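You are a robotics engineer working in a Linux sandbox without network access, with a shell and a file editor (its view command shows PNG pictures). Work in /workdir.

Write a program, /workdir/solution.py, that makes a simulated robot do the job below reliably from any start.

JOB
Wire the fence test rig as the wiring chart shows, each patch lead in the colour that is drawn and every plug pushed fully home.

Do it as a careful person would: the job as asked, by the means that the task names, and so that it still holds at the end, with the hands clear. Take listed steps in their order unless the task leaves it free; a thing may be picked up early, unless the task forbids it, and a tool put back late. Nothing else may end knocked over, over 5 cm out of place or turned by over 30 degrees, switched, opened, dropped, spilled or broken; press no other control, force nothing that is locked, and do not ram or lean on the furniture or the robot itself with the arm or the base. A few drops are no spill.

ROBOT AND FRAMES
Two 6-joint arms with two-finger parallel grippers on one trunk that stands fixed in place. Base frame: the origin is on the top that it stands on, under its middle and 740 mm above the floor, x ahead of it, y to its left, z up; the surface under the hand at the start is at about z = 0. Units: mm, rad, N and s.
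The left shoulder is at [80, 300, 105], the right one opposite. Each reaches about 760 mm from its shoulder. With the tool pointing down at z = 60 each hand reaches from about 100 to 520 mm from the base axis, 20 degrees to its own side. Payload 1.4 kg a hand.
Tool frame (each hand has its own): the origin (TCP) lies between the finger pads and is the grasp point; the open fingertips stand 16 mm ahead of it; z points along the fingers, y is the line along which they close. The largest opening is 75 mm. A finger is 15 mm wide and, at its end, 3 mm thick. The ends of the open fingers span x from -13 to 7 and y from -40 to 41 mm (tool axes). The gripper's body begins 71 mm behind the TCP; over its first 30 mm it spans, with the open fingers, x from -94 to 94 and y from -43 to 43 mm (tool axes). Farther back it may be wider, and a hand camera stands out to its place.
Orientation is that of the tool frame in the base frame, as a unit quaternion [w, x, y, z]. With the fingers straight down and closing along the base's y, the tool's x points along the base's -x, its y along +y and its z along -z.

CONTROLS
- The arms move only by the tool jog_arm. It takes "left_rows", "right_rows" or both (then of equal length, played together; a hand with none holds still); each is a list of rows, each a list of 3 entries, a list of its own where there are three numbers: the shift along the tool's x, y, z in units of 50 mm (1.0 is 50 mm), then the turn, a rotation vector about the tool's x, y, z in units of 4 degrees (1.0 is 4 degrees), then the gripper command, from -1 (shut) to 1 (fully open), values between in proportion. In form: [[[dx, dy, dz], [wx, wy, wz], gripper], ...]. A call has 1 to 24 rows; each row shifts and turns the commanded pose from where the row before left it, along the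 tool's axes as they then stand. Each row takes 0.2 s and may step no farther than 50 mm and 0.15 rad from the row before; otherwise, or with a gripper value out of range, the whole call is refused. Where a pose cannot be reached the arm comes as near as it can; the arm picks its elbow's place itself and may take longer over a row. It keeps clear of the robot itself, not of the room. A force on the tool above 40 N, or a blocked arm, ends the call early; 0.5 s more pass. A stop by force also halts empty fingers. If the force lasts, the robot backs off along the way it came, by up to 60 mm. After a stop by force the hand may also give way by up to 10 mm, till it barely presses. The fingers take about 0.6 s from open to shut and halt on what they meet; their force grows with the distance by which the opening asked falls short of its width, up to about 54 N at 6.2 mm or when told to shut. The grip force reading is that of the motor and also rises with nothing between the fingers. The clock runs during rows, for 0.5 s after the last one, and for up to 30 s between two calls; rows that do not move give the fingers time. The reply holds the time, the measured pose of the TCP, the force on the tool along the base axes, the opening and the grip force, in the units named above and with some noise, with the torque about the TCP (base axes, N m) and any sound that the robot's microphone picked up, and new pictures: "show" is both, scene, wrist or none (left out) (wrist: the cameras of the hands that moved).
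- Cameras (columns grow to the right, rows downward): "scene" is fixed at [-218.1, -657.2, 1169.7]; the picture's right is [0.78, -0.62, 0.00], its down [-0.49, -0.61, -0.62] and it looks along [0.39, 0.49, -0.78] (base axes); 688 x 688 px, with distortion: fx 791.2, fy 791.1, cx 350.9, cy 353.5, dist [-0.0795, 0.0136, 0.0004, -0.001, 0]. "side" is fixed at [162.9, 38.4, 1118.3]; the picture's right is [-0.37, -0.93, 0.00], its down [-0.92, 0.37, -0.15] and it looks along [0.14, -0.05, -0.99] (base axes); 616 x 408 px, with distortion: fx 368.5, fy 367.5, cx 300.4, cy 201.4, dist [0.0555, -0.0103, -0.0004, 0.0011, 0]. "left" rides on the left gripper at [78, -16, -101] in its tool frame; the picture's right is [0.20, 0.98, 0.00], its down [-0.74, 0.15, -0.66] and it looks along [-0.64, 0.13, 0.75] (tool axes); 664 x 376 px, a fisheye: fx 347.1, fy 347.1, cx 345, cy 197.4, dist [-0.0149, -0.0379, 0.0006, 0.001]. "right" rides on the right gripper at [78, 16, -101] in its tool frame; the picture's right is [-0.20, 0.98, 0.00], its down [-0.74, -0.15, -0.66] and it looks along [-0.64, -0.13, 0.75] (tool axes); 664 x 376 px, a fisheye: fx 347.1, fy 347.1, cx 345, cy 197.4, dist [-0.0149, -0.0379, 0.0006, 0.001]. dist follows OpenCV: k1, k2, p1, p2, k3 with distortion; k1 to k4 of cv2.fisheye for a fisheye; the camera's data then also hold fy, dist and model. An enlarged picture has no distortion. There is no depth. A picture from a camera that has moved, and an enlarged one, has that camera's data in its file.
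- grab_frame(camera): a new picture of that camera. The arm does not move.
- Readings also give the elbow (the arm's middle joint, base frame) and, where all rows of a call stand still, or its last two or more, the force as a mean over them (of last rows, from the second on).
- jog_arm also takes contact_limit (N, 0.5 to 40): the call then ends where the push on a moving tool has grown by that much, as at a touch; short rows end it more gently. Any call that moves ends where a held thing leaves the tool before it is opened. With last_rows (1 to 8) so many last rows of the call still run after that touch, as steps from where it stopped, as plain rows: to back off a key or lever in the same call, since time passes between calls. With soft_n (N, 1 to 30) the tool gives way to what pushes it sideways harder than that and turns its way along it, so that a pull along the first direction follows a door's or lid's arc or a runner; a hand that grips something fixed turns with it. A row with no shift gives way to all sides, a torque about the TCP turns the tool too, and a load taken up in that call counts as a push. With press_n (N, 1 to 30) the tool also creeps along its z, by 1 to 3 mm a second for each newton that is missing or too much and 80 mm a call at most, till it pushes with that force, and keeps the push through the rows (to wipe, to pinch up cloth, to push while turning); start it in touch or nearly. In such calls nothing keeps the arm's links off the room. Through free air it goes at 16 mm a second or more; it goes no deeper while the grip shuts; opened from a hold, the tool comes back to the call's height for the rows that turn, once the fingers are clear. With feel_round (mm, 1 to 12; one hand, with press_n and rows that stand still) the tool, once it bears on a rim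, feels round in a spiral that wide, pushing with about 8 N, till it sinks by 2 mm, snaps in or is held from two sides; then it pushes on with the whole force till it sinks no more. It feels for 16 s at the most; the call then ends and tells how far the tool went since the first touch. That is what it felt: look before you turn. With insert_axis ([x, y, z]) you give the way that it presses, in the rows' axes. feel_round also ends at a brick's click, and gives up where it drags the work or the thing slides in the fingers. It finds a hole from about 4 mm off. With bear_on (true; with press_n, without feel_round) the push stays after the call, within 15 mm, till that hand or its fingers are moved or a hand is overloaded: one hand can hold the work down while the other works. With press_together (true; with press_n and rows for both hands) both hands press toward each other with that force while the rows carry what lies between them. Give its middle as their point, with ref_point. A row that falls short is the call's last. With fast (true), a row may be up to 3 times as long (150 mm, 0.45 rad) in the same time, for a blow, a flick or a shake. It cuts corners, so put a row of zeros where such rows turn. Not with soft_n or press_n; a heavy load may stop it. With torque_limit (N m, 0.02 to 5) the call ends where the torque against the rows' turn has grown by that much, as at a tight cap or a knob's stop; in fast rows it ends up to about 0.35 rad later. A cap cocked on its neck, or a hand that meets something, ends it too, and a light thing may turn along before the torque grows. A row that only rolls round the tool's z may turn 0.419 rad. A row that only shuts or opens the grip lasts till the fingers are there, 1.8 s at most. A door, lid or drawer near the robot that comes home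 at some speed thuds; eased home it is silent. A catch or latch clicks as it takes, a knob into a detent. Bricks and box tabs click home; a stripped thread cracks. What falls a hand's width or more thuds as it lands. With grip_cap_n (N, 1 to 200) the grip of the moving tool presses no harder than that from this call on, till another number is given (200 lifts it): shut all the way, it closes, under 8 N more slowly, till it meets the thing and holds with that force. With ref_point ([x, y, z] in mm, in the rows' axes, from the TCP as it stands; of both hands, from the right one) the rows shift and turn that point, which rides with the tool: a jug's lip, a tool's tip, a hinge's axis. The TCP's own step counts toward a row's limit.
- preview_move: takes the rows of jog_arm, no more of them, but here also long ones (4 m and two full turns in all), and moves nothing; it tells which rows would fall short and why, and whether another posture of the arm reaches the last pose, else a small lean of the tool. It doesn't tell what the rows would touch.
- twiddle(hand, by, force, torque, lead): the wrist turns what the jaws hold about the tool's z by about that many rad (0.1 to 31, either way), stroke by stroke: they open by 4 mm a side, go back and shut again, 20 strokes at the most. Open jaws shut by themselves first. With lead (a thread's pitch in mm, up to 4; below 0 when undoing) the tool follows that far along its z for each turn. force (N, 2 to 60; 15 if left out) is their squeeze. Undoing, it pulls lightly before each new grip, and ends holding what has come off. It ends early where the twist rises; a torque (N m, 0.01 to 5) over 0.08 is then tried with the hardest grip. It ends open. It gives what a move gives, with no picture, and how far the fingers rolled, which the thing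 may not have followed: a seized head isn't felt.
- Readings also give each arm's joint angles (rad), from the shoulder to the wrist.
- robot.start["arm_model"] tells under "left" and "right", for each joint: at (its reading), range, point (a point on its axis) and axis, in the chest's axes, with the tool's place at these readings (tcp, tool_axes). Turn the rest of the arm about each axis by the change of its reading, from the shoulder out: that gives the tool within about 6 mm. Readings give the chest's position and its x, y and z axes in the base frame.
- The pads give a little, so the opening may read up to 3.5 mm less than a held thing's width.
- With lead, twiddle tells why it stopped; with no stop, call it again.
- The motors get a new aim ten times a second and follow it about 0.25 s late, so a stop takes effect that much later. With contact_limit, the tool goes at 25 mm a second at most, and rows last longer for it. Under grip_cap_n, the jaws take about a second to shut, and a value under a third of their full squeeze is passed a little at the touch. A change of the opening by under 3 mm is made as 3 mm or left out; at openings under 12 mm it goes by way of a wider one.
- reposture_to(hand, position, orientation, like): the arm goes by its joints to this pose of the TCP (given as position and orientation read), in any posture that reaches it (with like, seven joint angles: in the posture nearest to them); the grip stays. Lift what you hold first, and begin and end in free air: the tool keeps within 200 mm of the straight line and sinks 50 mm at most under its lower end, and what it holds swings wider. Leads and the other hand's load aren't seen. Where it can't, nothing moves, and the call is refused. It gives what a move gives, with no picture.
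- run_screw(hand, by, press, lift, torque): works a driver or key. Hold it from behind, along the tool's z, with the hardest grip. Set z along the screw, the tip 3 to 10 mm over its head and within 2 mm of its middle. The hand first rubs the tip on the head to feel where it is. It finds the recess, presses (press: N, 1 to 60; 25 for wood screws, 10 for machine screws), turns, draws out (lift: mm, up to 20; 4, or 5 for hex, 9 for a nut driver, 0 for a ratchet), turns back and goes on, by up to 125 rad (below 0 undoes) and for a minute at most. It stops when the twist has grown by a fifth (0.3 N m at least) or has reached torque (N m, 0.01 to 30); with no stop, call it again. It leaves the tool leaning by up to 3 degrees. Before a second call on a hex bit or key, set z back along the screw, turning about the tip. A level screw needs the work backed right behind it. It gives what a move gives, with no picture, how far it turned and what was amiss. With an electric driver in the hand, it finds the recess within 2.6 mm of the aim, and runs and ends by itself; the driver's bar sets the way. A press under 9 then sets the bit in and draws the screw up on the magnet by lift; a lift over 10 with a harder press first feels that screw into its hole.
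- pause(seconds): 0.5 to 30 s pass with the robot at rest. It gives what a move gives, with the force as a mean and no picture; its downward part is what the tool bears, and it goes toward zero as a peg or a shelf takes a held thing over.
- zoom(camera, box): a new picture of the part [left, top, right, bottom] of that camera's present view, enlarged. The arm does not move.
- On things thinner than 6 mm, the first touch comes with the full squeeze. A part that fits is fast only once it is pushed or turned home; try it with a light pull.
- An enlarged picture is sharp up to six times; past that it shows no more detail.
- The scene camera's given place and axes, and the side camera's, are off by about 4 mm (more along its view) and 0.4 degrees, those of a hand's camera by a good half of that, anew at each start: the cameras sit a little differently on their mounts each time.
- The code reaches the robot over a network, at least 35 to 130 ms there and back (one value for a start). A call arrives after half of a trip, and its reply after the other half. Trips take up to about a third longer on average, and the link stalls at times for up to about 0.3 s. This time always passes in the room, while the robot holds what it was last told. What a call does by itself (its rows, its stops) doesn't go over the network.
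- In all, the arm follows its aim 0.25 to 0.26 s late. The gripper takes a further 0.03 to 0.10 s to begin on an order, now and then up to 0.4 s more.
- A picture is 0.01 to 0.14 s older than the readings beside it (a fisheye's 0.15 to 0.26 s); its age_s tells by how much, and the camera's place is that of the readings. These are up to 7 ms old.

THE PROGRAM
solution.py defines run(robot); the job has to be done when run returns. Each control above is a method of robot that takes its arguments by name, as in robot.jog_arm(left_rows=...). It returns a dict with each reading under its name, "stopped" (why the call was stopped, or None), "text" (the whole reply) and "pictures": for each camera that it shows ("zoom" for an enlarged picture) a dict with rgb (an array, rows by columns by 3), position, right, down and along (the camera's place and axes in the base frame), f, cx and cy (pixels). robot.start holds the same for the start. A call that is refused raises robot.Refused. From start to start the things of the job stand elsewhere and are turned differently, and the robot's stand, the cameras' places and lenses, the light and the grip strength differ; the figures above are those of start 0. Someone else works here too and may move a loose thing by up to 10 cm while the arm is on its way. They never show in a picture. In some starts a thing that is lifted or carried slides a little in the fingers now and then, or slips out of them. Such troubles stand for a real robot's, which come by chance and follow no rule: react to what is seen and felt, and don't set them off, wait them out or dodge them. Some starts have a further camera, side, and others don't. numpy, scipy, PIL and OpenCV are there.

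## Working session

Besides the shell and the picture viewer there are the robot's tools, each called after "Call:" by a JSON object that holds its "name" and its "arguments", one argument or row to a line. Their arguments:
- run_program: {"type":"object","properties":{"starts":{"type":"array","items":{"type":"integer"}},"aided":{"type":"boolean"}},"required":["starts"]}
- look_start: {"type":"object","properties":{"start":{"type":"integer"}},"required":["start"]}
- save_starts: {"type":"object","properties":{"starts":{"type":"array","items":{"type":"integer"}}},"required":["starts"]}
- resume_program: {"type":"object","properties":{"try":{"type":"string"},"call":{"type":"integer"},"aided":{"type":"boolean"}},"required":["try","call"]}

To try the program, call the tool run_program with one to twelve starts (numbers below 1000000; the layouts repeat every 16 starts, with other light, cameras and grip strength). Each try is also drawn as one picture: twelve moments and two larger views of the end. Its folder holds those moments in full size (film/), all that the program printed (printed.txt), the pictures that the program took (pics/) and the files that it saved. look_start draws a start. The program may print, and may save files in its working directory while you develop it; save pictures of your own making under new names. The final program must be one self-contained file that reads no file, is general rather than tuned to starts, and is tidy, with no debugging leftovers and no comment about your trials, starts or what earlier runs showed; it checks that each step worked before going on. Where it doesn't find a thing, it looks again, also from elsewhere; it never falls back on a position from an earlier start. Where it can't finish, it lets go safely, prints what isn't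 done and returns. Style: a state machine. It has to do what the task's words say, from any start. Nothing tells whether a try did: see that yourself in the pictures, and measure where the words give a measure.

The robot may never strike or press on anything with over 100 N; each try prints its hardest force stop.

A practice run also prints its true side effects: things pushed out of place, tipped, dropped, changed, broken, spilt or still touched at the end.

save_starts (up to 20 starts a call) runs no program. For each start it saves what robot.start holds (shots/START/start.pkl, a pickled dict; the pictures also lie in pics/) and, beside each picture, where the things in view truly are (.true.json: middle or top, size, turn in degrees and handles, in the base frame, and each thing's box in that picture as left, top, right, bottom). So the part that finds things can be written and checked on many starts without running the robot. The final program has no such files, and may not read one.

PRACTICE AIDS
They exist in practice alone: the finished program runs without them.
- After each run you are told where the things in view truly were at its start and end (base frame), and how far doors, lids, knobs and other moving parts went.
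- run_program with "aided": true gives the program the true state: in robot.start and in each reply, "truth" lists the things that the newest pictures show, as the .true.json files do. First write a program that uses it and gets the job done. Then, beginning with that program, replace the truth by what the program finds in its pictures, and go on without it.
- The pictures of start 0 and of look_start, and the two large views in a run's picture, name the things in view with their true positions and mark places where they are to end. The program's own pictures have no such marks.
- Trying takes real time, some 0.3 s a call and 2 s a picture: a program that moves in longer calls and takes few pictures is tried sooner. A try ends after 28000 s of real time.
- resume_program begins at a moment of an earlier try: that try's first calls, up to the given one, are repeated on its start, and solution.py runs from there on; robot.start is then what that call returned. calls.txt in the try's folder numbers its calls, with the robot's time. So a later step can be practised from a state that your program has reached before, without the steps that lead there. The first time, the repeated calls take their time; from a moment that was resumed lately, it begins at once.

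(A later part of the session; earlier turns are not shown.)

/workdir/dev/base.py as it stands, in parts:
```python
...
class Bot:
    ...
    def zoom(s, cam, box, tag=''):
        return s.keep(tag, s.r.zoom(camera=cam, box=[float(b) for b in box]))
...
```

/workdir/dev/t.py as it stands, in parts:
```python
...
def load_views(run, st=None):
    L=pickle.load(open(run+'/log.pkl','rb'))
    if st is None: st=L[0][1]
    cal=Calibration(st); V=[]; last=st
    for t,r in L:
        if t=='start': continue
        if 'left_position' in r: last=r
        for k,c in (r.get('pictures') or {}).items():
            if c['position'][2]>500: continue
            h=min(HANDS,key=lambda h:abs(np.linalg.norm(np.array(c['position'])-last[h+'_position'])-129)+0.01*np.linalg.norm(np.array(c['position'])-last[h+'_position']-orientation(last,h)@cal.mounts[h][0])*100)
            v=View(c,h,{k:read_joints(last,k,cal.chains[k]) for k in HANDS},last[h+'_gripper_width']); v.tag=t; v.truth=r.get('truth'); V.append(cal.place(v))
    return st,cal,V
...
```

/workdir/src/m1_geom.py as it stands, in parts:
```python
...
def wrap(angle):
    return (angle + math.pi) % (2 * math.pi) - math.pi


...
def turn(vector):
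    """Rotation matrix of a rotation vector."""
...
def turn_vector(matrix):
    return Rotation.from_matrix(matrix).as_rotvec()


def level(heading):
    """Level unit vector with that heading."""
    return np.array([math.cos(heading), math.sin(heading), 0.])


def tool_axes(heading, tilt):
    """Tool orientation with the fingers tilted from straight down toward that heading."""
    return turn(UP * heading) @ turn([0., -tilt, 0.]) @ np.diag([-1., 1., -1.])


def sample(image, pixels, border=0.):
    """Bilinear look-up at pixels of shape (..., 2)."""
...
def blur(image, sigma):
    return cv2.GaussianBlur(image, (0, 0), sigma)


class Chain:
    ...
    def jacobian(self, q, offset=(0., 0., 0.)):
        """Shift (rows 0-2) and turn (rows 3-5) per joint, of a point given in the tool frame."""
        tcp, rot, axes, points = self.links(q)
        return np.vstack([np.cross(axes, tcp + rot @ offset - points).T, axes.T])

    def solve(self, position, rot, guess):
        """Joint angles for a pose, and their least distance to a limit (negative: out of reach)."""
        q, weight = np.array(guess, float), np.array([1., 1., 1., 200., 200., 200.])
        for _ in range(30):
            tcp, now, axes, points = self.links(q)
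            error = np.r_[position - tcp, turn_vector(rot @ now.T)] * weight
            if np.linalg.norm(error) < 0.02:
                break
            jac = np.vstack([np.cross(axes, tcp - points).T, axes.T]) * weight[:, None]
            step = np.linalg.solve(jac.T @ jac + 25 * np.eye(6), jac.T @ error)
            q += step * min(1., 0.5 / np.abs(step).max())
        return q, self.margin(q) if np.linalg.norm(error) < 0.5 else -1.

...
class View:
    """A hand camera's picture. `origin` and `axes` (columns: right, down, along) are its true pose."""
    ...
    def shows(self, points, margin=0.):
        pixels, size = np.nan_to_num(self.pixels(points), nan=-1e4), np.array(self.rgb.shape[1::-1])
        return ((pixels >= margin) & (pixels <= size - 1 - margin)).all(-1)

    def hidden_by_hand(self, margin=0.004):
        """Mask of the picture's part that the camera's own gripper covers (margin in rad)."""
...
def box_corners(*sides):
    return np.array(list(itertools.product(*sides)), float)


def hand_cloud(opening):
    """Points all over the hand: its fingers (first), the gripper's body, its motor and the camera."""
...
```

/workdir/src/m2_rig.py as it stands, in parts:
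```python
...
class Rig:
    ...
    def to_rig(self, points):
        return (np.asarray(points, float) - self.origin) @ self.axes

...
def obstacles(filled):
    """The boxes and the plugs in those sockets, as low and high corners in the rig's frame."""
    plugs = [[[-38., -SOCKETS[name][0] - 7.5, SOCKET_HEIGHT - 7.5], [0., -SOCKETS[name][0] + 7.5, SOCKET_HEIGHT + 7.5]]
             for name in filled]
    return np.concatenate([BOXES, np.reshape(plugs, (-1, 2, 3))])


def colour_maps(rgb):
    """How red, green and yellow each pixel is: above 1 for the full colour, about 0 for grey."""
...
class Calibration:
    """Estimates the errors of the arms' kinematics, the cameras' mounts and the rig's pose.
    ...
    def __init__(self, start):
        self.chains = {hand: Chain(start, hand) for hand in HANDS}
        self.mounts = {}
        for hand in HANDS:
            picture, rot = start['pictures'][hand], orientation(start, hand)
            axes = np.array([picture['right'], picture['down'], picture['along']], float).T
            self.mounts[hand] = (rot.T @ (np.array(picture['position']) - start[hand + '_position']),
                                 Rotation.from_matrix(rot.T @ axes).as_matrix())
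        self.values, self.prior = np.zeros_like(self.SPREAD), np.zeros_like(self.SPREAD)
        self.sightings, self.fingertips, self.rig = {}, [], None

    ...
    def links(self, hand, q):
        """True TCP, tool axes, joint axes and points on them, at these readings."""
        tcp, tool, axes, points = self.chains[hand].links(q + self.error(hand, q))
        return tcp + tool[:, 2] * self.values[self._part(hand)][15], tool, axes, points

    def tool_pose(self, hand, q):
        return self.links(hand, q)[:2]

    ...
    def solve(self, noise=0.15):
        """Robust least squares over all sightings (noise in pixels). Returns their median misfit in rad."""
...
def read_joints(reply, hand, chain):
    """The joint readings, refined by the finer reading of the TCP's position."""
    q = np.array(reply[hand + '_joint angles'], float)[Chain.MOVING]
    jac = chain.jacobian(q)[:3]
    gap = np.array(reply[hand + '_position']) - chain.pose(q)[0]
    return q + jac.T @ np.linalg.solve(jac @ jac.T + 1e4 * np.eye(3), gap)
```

```bash
cd /workdir; cat > src/m3_bench.py <<'E'


# ---------------------------------------------------------------- the bench and the leads on it

COLOURS = ('red', 'black', 'green', 'yellow')
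PLUG_RADIUS, BODY_HALF, PIN_END, RELIEF_END = 7.5, 13.5, 28.5, 21.5  # from the middle of the plug's body
REST_HEIGHT = 6.9  # of a plug's axis when it lies on the bench
CABLE_LENGTH = 353.


@dataclasses.dataclass(eq=False)
class Plug:
    """A plug's pose: the middle of its body, and axes whose first one points along the pin."""
    colour: str
    position: np.ndarray
    axes: np.ndarray
    score: float = 0.

    @property
    def heading(self):
        return math.atan2(self.axes[1, 0], self.axes[0, 0])

    def at(self, along):
        return self.position + along * self.axes[:, 0]

    def around(self, along, across):
        """A level grid of points about the plug."""
        return self.position + box_corners(along, across, (0.,)) @ turn(UP * self.heading).T

    def into(self, origin, axes):
        return Plug(self.colour, (self.position - origin) @ axes, axes.T @ self.axes, self.score)

    def out_of(self, origin, axes):
        return Plug(self.colour, origin + axes @ self.position, axes @ self.axes, self.score)


def arm_capsules(calibration, hand, q):
    """An arm as capsules (end, end, radius): pedestal, upper arm, forearm, wrist, gripper, fingers, camera."""
    tcp, tool, _, points = calibration.links(hand, q)
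    return [(points[0] * [1, 1, 0], points[1], 55.), (points[1], points[2], 50.), (points[2], points[3], 48.),
            (points[3], points[5], 55.), (points[5], tcp + tool @ [-35, 0, -70], 75.),
            (tcp + tool @ [-35, 0, -70], tcp, 45.), (tcp + tool @ [-20, 0, -115], tcp + tool @ [90, 0, -110], 35.)]


POLE = [(0 * UP, 25 * UP, 55.), (0 * UP, 1200 * UP, 22.)]  # capsules: the foot and the shaft of the robot's mast


def segment_gap(a0, a1, b0, b1):
    """Least distance between segments (broadcasts over leading axes)."""
    u, v, w = a1 - a0, b1 - b0, a0 - b0
    uu, uv, vv, uw, vw = [(p * q).sum(-1) for p, q in ((u, u), (u, v), (v, v), (u, w), (v, w))]
    s = np.clip((uv * vw - vv * uw) / np.maximum(uu * vv - uv * uv, 1e-6), 0, 1)
    t = np.clip((uv * s + vw) / np.maximum(vv, 1e-6), 0, 1)
    s = np.clip((uv * t - uw) / np.maximum(uu, 1e-6), 0, 1)
    return np.linalg.norm(w + s[..., None] * u - t[..., None] * v, axis=-1)


def likeness(rgb):
    """How much each pixel looks like each colour of lead, from 0 to 1; rgb is 1 for the bare bench."""
    tints = colour_maps(rgb * 140.)
    maps = {colour: np.clip((tint - 0.2) / 0.6, 0, 1) for colour, tint in tints.items()}
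    maps['red'] = maps['red'] * (1 - np.clip(tints['yellow'] - 0.4, 0, 1))
    maps['black'] = np.clip((0.74 - rgb.max(-1)) / 0.26, 0, 1) * (1 - np.maximum.reduce(list(maps.values())))
    return maps


class Bench:
    """The bench from above at 1 mm a cell, pieced together from views; the robot is at the bottom."""
    FAR, LEFT, SHAPE, HEIGHT = 570., 656., (512, 1344), 5.
    COARSE = 16

    def __init__(self, calibration, filled):
        self.calibration, self.filled = calibration, filled
        self.rgb = np.ones(self.SHAPE + (3,), np.float32)
        self.quality = np.zeros(self.SHAPE, np.float32)
        self.maps, self.sighted = likeness(self.rgb), []

    @classmethod
    def cell(cls, points):
        return np.stack([cls.LEFT - points[..., 1], cls.FAR - points[..., 0]], -1)

    @classmethod
    def grid(cls, step=1):
        rows, columns = np.mgrid[:cls.SHAPE[0] // step, :cls.SHAPE[1] // step] * step + (step - 1) / 2
        return np.stack([cls.FAR - rows, cls.LEFT - columns, np.full(rows.shape, cls.HEIGHT)], -1)

    def in_zone(self, points):
        """Whether points lie on the bench, before the boxes or beside them."""
        depth, along = self.calibration.rig.to_rig(points)[..., 0], self.calibration.rig.along(points)
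        return (along > -240) & (along < 915) & (depth < np.where((along < -30) | (along > 715), 90, -2))

    def out_of_sight(self, view, points):
        """Whether a box, a seated plug or an arm stands between a view and these points."""
        rig = self.calibration.rig
        blocked = sample(view.hidden_by_hand(0.012).astype(np.float32), view.pixels(points), 1.) > 0
        origin = rig.to_rig(view.origin)
        rays = rig.to_rig(points) - origin + 1e-9
        for low, high in obstacles(self.filled):
            near, far = (low - 2 - origin) / rays, (high + 2 - origin) / rays
            blocked |= np.minimum(near, far).max(-1) < np.minimum(np.maximum(near, far).min(-1), 1.)
        for hand in HANDS:
            capsules = arm_capsules(self.calibration, hand, view.postures[hand])
            foot = capsules[0][0]
            blocked |= (np.abs(points - foot)[..., :2] < [48, 112]).all(-1)
            for a, b, radius in capsules[:3] + POLE[:1] if hand == view.hand else capsules:
                blocked |= segment_gap(view.origin, points, a, b) < radius
        return blocked

    def worth(self, view, step):
        """How well a view shows each cell of a coarser grid: 0 where hidden, more for near and steep."""
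        points = self.grid(step)
        rays = points - view.origin
        distance = np.linalg.norm(rays, axis=-1)
        steepness = -rays[..., 2] / distance
        shown = (steepness > 0.45) & view.shows(points, 4) & self.in_zone(points)
        shown[shown] = ~self.out_of_sight(view, points[shown])
        return np.where(shown, steepness ** 2 * 300. / distance, 0.).astype(np.float32)

    def add(self, view):
        """Takes in a view: its plugs, and its pixels where they are the best so far."""
        quality = cv2.resize(self.worth(view, 4), self.SHAPE[::-1], interpolation=cv2.INTER_NEAREST)
        valid = cv2.erode((quality > 0).astype(np.uint8), np.ones((3, 3), np.uint8))
        if valid.sum() < 5000:
            return
        rgb = sample(view.rgb, view.pixels(self.grid()))
        rgb /= np.median(rgb[valid > 0], 0)
        grey = cv2.resize(rgb.min(-1) * valid, None, fx=0.25, fy=0.25, interpolation=cv2.INTER_AREA)
        light = cv2.morphologyEx(grey, cv2.MORPH_CLOSE, np.ones((11, 11), np.uint8))
        light = blur(light, 1.5) / np.maximum(blur((light > 0).astype(np.float32), 1.5), 0.01)
        rgb /= np.maximum(cv2.resize(light, self.SHAPE[::-1]), 0.45)[..., None]
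        rgb[valid == 0] = 1.
        inside = np.minimum(cv2.distanceTransform(valid, cv2.DIST_L2, 3), 25.) / 25.
        quality = blur(quality, 3.) * inside
        for colour, image in likeness(rgb).items():
            for plug in self.detect(colour, image):
                if (sample(valid, self.cell(plug.around(np.arange(-27, 14, 4), (-4, 0, 4)))) > 0).mean() > 0.85:
                    self.sighted.append((plug.score + 0.2 * float(sample(quality, self.cell(plug.position))), plug))
        better = quality > self.quality
        self.rgb[better], self.quality[better] = rgb[better], quality[better]
        self.maps = likeness(self.rgb)

    def forget(self, low=-1e4, high=1e4):
        """Drops what is known of a stretch of the bench, measured along the rig."""
        along = self.calibration.rig.along
        stale = np.abs(along(self.grid()) - (low + high) / 2) < (high - low) / 2
        self.rgb[stale], self.quality[stale] = 1., 0.
        self.sighted = [(merit, plug) for merit, plug in self.sighted if not low < along(plug.position) < high]
        self.maps = likeness(self.rgb)

    def value(self, colour, points):
        return sample(self.maps[colour], self.cell(points))

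    def clutter(self, points):
        """1 where a lead lies, 0 on the bare bench, in between where unseen."""
        unseen = sample(self.quality, self.cell(points)) == 0
        return np.maximum.reduce([self.value(colour, points) for colour in COLOURS] + [0.4 * unseen])

    @classmethod
    def detect(cls, colour, image):
        """The plugs in a map of one colour."""
        parts = [(box_corners(np.arange(-11, 12, 2), (-5, -2.5, 0, 2.5, 5)), 1.),  # body
                 (box_corners(np.arange(-28, -15, 2), (-1.5, 0, 1.5)), 0.35),  # strain relief and cable
                 (box_corners(np.arange(-10, 11, 4), (-12, 12)), -0.3),  # beside the body
                 (box_corners((-21, -19, 19, 21), (-7, 7)), -0.3),  # off its corners
                 (box_corners((19, 21, 23, 26, 29, 32, 35), (-3, 0, 3)), -0.25)]  # round the bare pin
        thick = cv2.distanceTransform((blur(image, 1.) > 0.5).astype(np.uint8), cv2.DIST_L2, 5)
        rows, columns = np.nonzero((thick[::2, ::2] > 4.2) & (cv2.dilate(thick, np.ones((31, 31)))[::2, ::2] < 17))
        if not len(rows):
            return []
        places = np.stack([cls.FAR - 2. * rows, cls.LEFT - 2. * columns], 1)
        headings = np.radians(np.arange(0, 360, 7.5))
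        spin = np.array([turn(UP * heading)[:2, :2].T for heading in headings])

        def rate(at):
            return sum(weight * sample(image, cls.cell(at[:, None, None] + part @ spin)).mean(-1)
                       for part, weight in parts)

        scores = np.vstack([rate(places[k:k + 200]) for k in range(0, len(places), 200)])
        found = []
        while scores.max() > 0.8 and len(found) < 16:
            index, way = np.unravel_index(scores.argmax(), scores.shape)
            near = (np.linalg.norm(places - places[index], axis=1) < 5)[:, None] & (
                np.abs(wrap(headings - headings[way])) < 0.3)
            weights = np.exp((scores - scores.max()) / 0.02) * near
            heading = np.angle((weights.sum(0) * np.exp(1j * headings)).sum())
            middle = weights.sum(1) @ places / weights.sum()
            found.append(Plug(colour, np.r_[middle, REST_HEIGHT], turn(UP * heading), float(scores.max())))
            local = (places - middle) @ spin[way].T
            scores[(np.abs(local[:, 0]) < 24) & (np.abs(local[:, 1]) < 11)] = 0
        return found

    def plugs(self, colour):
        """The loose plugs of one colour, each as its best view showed it."""
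        found = []
        for _, plug in sorted(self.sighted, key=lambda entry: -entry[0]):
            if plug.colour == colour and not any(
                    (np.abs((plug.position - other.position) @ other.axes)[:2] < [24, 11]).all() for other in found):
                found.append(plug)
        return found

    def trace(self, colour, start, heading, goals, step=5., beam=400):
        """Follows a cable from a point. Gives (cost, path) or None for each goal: (point, heading, looseness)."""
        others = np.maximum.reduce([self.maps[c] for c in COLOURS if c != colour])
        width = cv2.distanceTransform((self.maps[colour] > 0.5).astype(np.uint8), cv2.DIST_L2, 3)
        price = 1 - np.clip(blur(self.maps[colour], 1.) * 1.25, 0, 1) + 0.04 * np.clip(width - 4, 0, 5)
        price = np.minimum(price, 1 - 0.65 * cv2.dilate(others, np.ones((3, 3))))
        price = np.where(self.quality > 0, price, 0.3).astype(np.float32) * 2.5
        bends = np.radians([-24, -16, -10, -5, 0, 5, 10, 16, 24])
        paths, angle, bend = np.array(start, float)[None, None, :2], np.array([heading]), np.zeros(1)
        cost, results = np.zeros(1), [None] * len(goals)
        for count in range(1, int(1.2 * CABLE_LENGTH / step)):
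            parent, choice = np.divmod(np.arange(len(cost) * len(bends)), len(bends))
            angle, smooth = angle[parent] + bends[choice], bend[parent]
            move = step * np.stack([np.cos(angle), np.sin(angle)], 1)
            ends = paths[parent, -1] + move
            cost = (cost[parent] + 2. * bends[choice] ** 2 + 4. * (bends[choice] - smooth) ** 2
                    + (sample(price, self.cell(ends), 1.) + sample(price, self.cell(ends - move / 2), 1.)) / 2)
            order = np.argsort(cost)
            state = np.round(np.c_[ends / 3., angle / 0.2]).astype(np.int64)[order] @ [1 << 24, 1 << 12, 1]
            keep = order[np.sort(np.unique(state, return_index=True)[1])[:beam]]
            paths = np.concatenate([paths[parent[keep]], ends[keep, None]], 1)
            angle, cost, bend = angle[keep], cost[keep], (0.6 * smooth + 0.4 * bends[choice])[keep]
            for index, (point, arrival, looseness) in enumerate(goals):
                gap = np.linalg.norm(paths[:, -1] - point[:2], axis=1) / looseness
                misses = (gap / 4) ** 2 + (wrap(angle - arrival) / 0.4) ** 2 / looseness
                total = cost + misses + ((count * step - CABLE_LENGTH) / 22) ** 2 / looseness
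                best = total.argmin()
                if gap[best] < 14 and (results[index] is None or total[best] < results[index][0]):
                    results[index] = (float(total[best]), paths[best])
        return results
E
cat > src/m5_arms.py <<'E'


# ---------------------------------------------------------------- moving the arms

WIDE_OPEN = 75.


class Blocked(Exception):
    """A move has no clear way, or was stopped."""


class Arm:
    """One arm, steered by its joints so that sag, friction and a wanted push can be allowed for."""
    FRICTION = np.array([4., 11., 7., 10., 8., 6.]) / 1000  # how far each joint trails its aim
    STIFFNESS = np.array([80., 80., 80., 10., 10., 10.]) * 1000  # N mm / rad
    SWING = np.array([5., 5., -6., 8., 7., 8.]) / 1000

    def __init__(self, cell, hand):
        self.cell, self.hand, self.chain = cell, hand, cell.calibration.chains[hand]
        self.side = 1 if hand == 'left' else -1
        self.friction, self.bias, self.lean = self.FRICTION.copy(), np.zeros(6), np.zeros(6)
        self.aim, self.opening, self.held, self.parked = self.chain.pose(self.joints), WIDE_OPEN, None, False

    @property
    def joints(self):
        return read_joints(self.cell.reply, self.hand, self.chain)

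    @property
    def pose(self):
        return self.cell.calibration.tool_pose(self.hand, self.joints)

    @property
    def width(self):
        return self.cell.reply[self.hand + '_gripper_width']

    def joints_for(self, position, rot):
        return self.cell.calibration.joints_for(self.hand, position, rot, self.joints)[0]

    def send(self, commands):
        """Plays joint commands, one a row. Returns whether they ran to their end."""
        rows, grip = [], 2 * self.opening / WIDE_OPEN - 1
        for command in commands:
            (position, rot), (start, now) = self.chain.pose(command), self.aim
            spin = turn_vector(now.T @ rot)
            count = math.ceil(max(np.linalg.norm(position - start) / 49., np.linalg.norm(spin) / 0.147, 0.5))
            for k in range(count):
                shift = (position - start) / count @ (now @ turn(spin * k / count))
                rows.append([(shift / 50).tolist(), (np.degrees(spin) / count / 4).tolist(), grip])
            self.aim = position, rot
        self.parked = False
        for first in range(0, len(rows), 24):
            reply = self.cell.note(self.cell.robot.jog_arm(**{self.hand + '_rows': rows[first:first + 24]}))
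            if reply['stopped'] or 'out of reach' in reply['text']:
                self.aim = self.chain.pose(self.joints)
                return False
        return True

    def push_offset(self, q, force):
        """What to add to the joints' aim for the held plug's pin to push that hard into the rig."""
        jac = self.chain.jacobian(q, self.held.at(PIN_END))[:3]
        return jac.T @ self.cell.calibration.rig.axes[:, 0] * force / self.STIFFNESS

    def glide(self, path, forces=None):
        """Runs through joint positions, one a row, leading each joint by its friction."""
        last, commands = self.joints, []
        for k, q in enumerate(path):
            self.lean, last = np.clip(self.lean + (q - last) / 0.0003, -1, 1), q
            push = 0. if forces is None else self.push_offset(q, forces[k])
            commands.append(q + self.bias + self.friction * self.lean + push)
        if not self.send(commands):
            raise Blocked('the %s arm was stopped' % self.hand)

    def slide(self, position, rot, rows, rest=1):
        """A short move to a pose of the tool."""
        start, goal = self.joints, self.joints_for(position, rot)
        self.glide([start + (goal - start) * min(1., (k + 1) / rows) for k in range(rows + rest)])

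    def settle(self, position, rot):
        """Comes to a pose from both sides, which tells the sag and the friction there."""
        goal, misses = self.joints_for(position, rot), []
        for swing in (self.SWING, -self.SWING):
            self.glide([goal + swing * share for share in (0.6, 1., 0.6, 0.25, 0., 0.)])
            misses.append(self.joints - goal)
        self.bias = self.bias - (misses[0] + misses[1]) / 2
        self.friction = np.clip(self.friction + 0.7 * (misses[0] - misses[1]) / 2 * np.sign(self.SWING),
                                0.4 * self.FRICTION, 1.8 * self.FRICTION)

    def grip(self, opening):
        """Moves the fingers alone."""
        self.opening = opening
        self.send([self.chain.solve(*self.aim, self.joints)[0]] * 2)


class Cell:
    """The robot with what is known of its surroundings: clear poses, clear ways and pictures."""
    DETOURS = [(74., 0.), (74., 90.), (110., 120.), (140., 170.), (170., 220.)]  # least height and distance from the rig

    def __init__(self, robot):
        self.robot, self.reply, self.heard = robot, robot.start, ''
        self.calibration, self.filled = Calibration(robot.start), []
        self.arms = {hand: Arm(self, hand) for hand in HANDS}
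        self.clouds, self.rests = {}, {}
        for hand, arm in self.arms.items():
            spot = arm.chain.points[0] * [1, 1, 0] + 215 * level(0.75 * arm.side) + 135 * UP
            self.rests[hand] = arm.chain.solve(spot, tool_axes(0.75 * arm.side, 0.1), arm.chain.home)[0]

    def note(self, reply):
        self.reply, self.heard = reply, self.heard + str(reply.get('heard') or '')
        return reply

    def clearance(self, hand, q, opening, held=None):
        """The hand's least distance from the rig, the robot and (the fingers aside) the bench."""
        if round(opening) not in self.clouds:
            self.clouds[round(opening)] = hand_cloud(round(opening))
        cloud, (tcp, tool) = self.clouds[round(opening)], self.calibration.tool_pose(hand, q)
        if held is not None:
            cloud = np.vstack([cloud, held.at(PIN_END), held.at(BODY_HALF)])
        points, other = tcp + cloud @ tool.T, HANDS[1 - HANDS.index(hand)]
        gaps, own = [points[cloud[:, 2] < -40, 2].min()], arm_capsules(self.calibration, hand, q)
        fixed = POLE + arm_capsules(self.calibration, other, self.rests[other])
        for a, b, radius in fixed + own[:2]:
            if segment_gap(tcp, tcp, a, b) < 230 + radius:
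                gaps.append(segment_gap(points, points, a, b).min() - radius)
        gaps += [segment_gap(a, b, *POLE[1][:2]) - radius - POLE[1][2] for a, b, radius in own[2:4]]
        if self.calibration.rig is not None:
            local, blocks = self.calibration.rig.to_rig(points), obstacles(self.filled)
            blocks = blocks[((blocks[:, 0] < local.max(0) + 60) & (blocks[:, 1] > local.min(0) - 60)).all(1)]
            gaps += [np.linalg.norm(np.maximum(np.maximum(low - local, local - high), 0), axis=1).min()
                     for low, high in blocks]
        return min(gaps)

    def reach(self, hand, position, rot, opening, clear):
        """Joint readings for a pose that is within reach and that clear; or None."""
        chain = self.calibration.chains[hand]
        guess, offset = chain.home.copy(), position - 120 * rot[:, 2] - chain.points[0]
        guess[0] = math.atan2(offset[1], offset[0]) * chain.axes[0, 2]
        q, margin = self.calibration.joints_for(hand, position, rot, guess)
        return q if margin > 0.06 and self.clearance(hand, q, opening) >= clear else None

    def _near(self, hand, position, like):
        """Joints that bring the tool to a position, or near it, turned as it is at `like`."""
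        limits = self.calibration.chains[hand].limits
        q, margin = self.calibration.joints_for(hand, position, self.calibration.tool_pose(hand, like)[1], like)
        return np.clip(like if margin == -1. else q, limits[:, 0] + 0.04, limits[:, 1] - 0.04)

    def _leg(self, hand, start, goal, pace):
        """Joint positions along a straight line, eased in and out."""
        (a, first), (b, second) = self.calibration.tool_pose(hand, start), self.calibration.tool_pose(hand, goal)
        turning = max(np.linalg.norm(turn_vector(first.T @ second)), np.abs(goal - start).max())
        count = math.ceil(1.4 * max(np.linalg.norm(b - a) / pace, turning / 0.14) - 0.05)
        shares = [k / count - 0.4 * math.sin(2 * math.pi * k / count) / (2 * math.pi) for k in range(1, count)]
        return [self._near(hand, a + (b - a) * s, start + (goal - start) * s) for s in shares] + [goal] * (count > 0)

    def _way(self, arm, goal, height, distance):
        """A path that rises to a height and keeps a distance from the rig before it crosses over."""
        rig, vias = self.calibration.rig, []
        for q in (arm.joints, goal):
            raised = np.maximum(self.calibration.tool_pose(arm.hand, q)[0], [-1e4, -1e4, height])
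            back = 0 * UP if rig is None else rig.axes[:, 0] * max(0., rig.to_rig(raised)[0] + distance)
            vias.append([q, self._near(arm.hand, raised, q), self._near(arm.hand, raised - back, q)])
        stops, pace = vias[0] + vias[1][::-1], 45. if arm.held is None else 32.
        return [q for a, b in zip(stops, stops[1:]) for q in self._leg(arm.hand, a, b, pace)] + [goal] * 2

    def travel(self, arm, goal, opening=None):
        """Takes an arm to joint readings by a clear way, after the other one has made room."""
        other = self.arms[HANDS[1 - HANDS.index(arm.hand)]]
        if not other.parked:
            self.park(other)
        self._go(arm, goal, arm.opening if opening is None else opening)

    def park(self, arm):
        self._go(arm, self.rests[arm.hand], arm.opening)
        arm.parked = True

    def _go(self, arm, goal, opening):
        span = max(opening, arm.width)

        def rate(q):
            return self.calibration.tool_pose(arm.hand, q)[0], self.clearance(arm.hand, q, span, arm.held)

        ends, ways = [rate(arm.joints), rate(goal)], []
        for height, distance in self.DETOURS:
            path = self._way(arm, goal, height, distance)
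            checks = [rate(q) for q in path + [(a + b) / 2 for a, b in zip(path, path[1:])]]
            ways.append((min(clear - min([14.] + [room + 0.2 * np.linalg.norm(place - end) for end, room in ends])
                             for place, clear in checks), path))
            if ways[-1][0] > -2.:
                break
        spare, path = max(ways, key=lambda way: way[0])
        if spare < -8.:
            raise Blocked('no clear way for the %s arm' % arm.hand)
        arm.opening = opening
        arm.glide(path)

    def imagine(self, hand, q, opening):
        """The view that a hand's camera would have at these joint readings; its pixels are not to be used."""
        return self.calibration.place(View(self.robot.start['pictures'][hand], hand, {**self.rests, hand: q}, opening))

    def look(self, arm, points=None):
        """A picture from the arm's camera, enlarged to these points if any."""
        if points is None:
            picture = self.robot.grab_frame(camera=arm.hand)['pictures'][arm.hand]
        else:
            whole = self.imagine(arm.hand, arm.joints, arm.width)
            size = np.array(whole.rgb.shape[1::-1], float)
            pixels = np.clip(np.where(np.isnan(whole.pixels(points)), size / 2, whole.pixels(points)), 0, size)
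            half = np.clip(np.ptp(pixels, axis=0).max() / 2, 56., size[1] / 2)
            middle = np.clip((pixels.min(0) + pixels.max(0)) / 2, half, size - half)
            picture = self.robot.zoom(camera=arm.hand, box=np.r_[middle - half, middle + half].tolist())['pictures']['zoom']
        postures = {hand: each.joints for hand, each in self.arms.items()}
        return self.calibration.place(View(picture, arm.hand, postures, arm.width))
E
```

```text
(no output)
```

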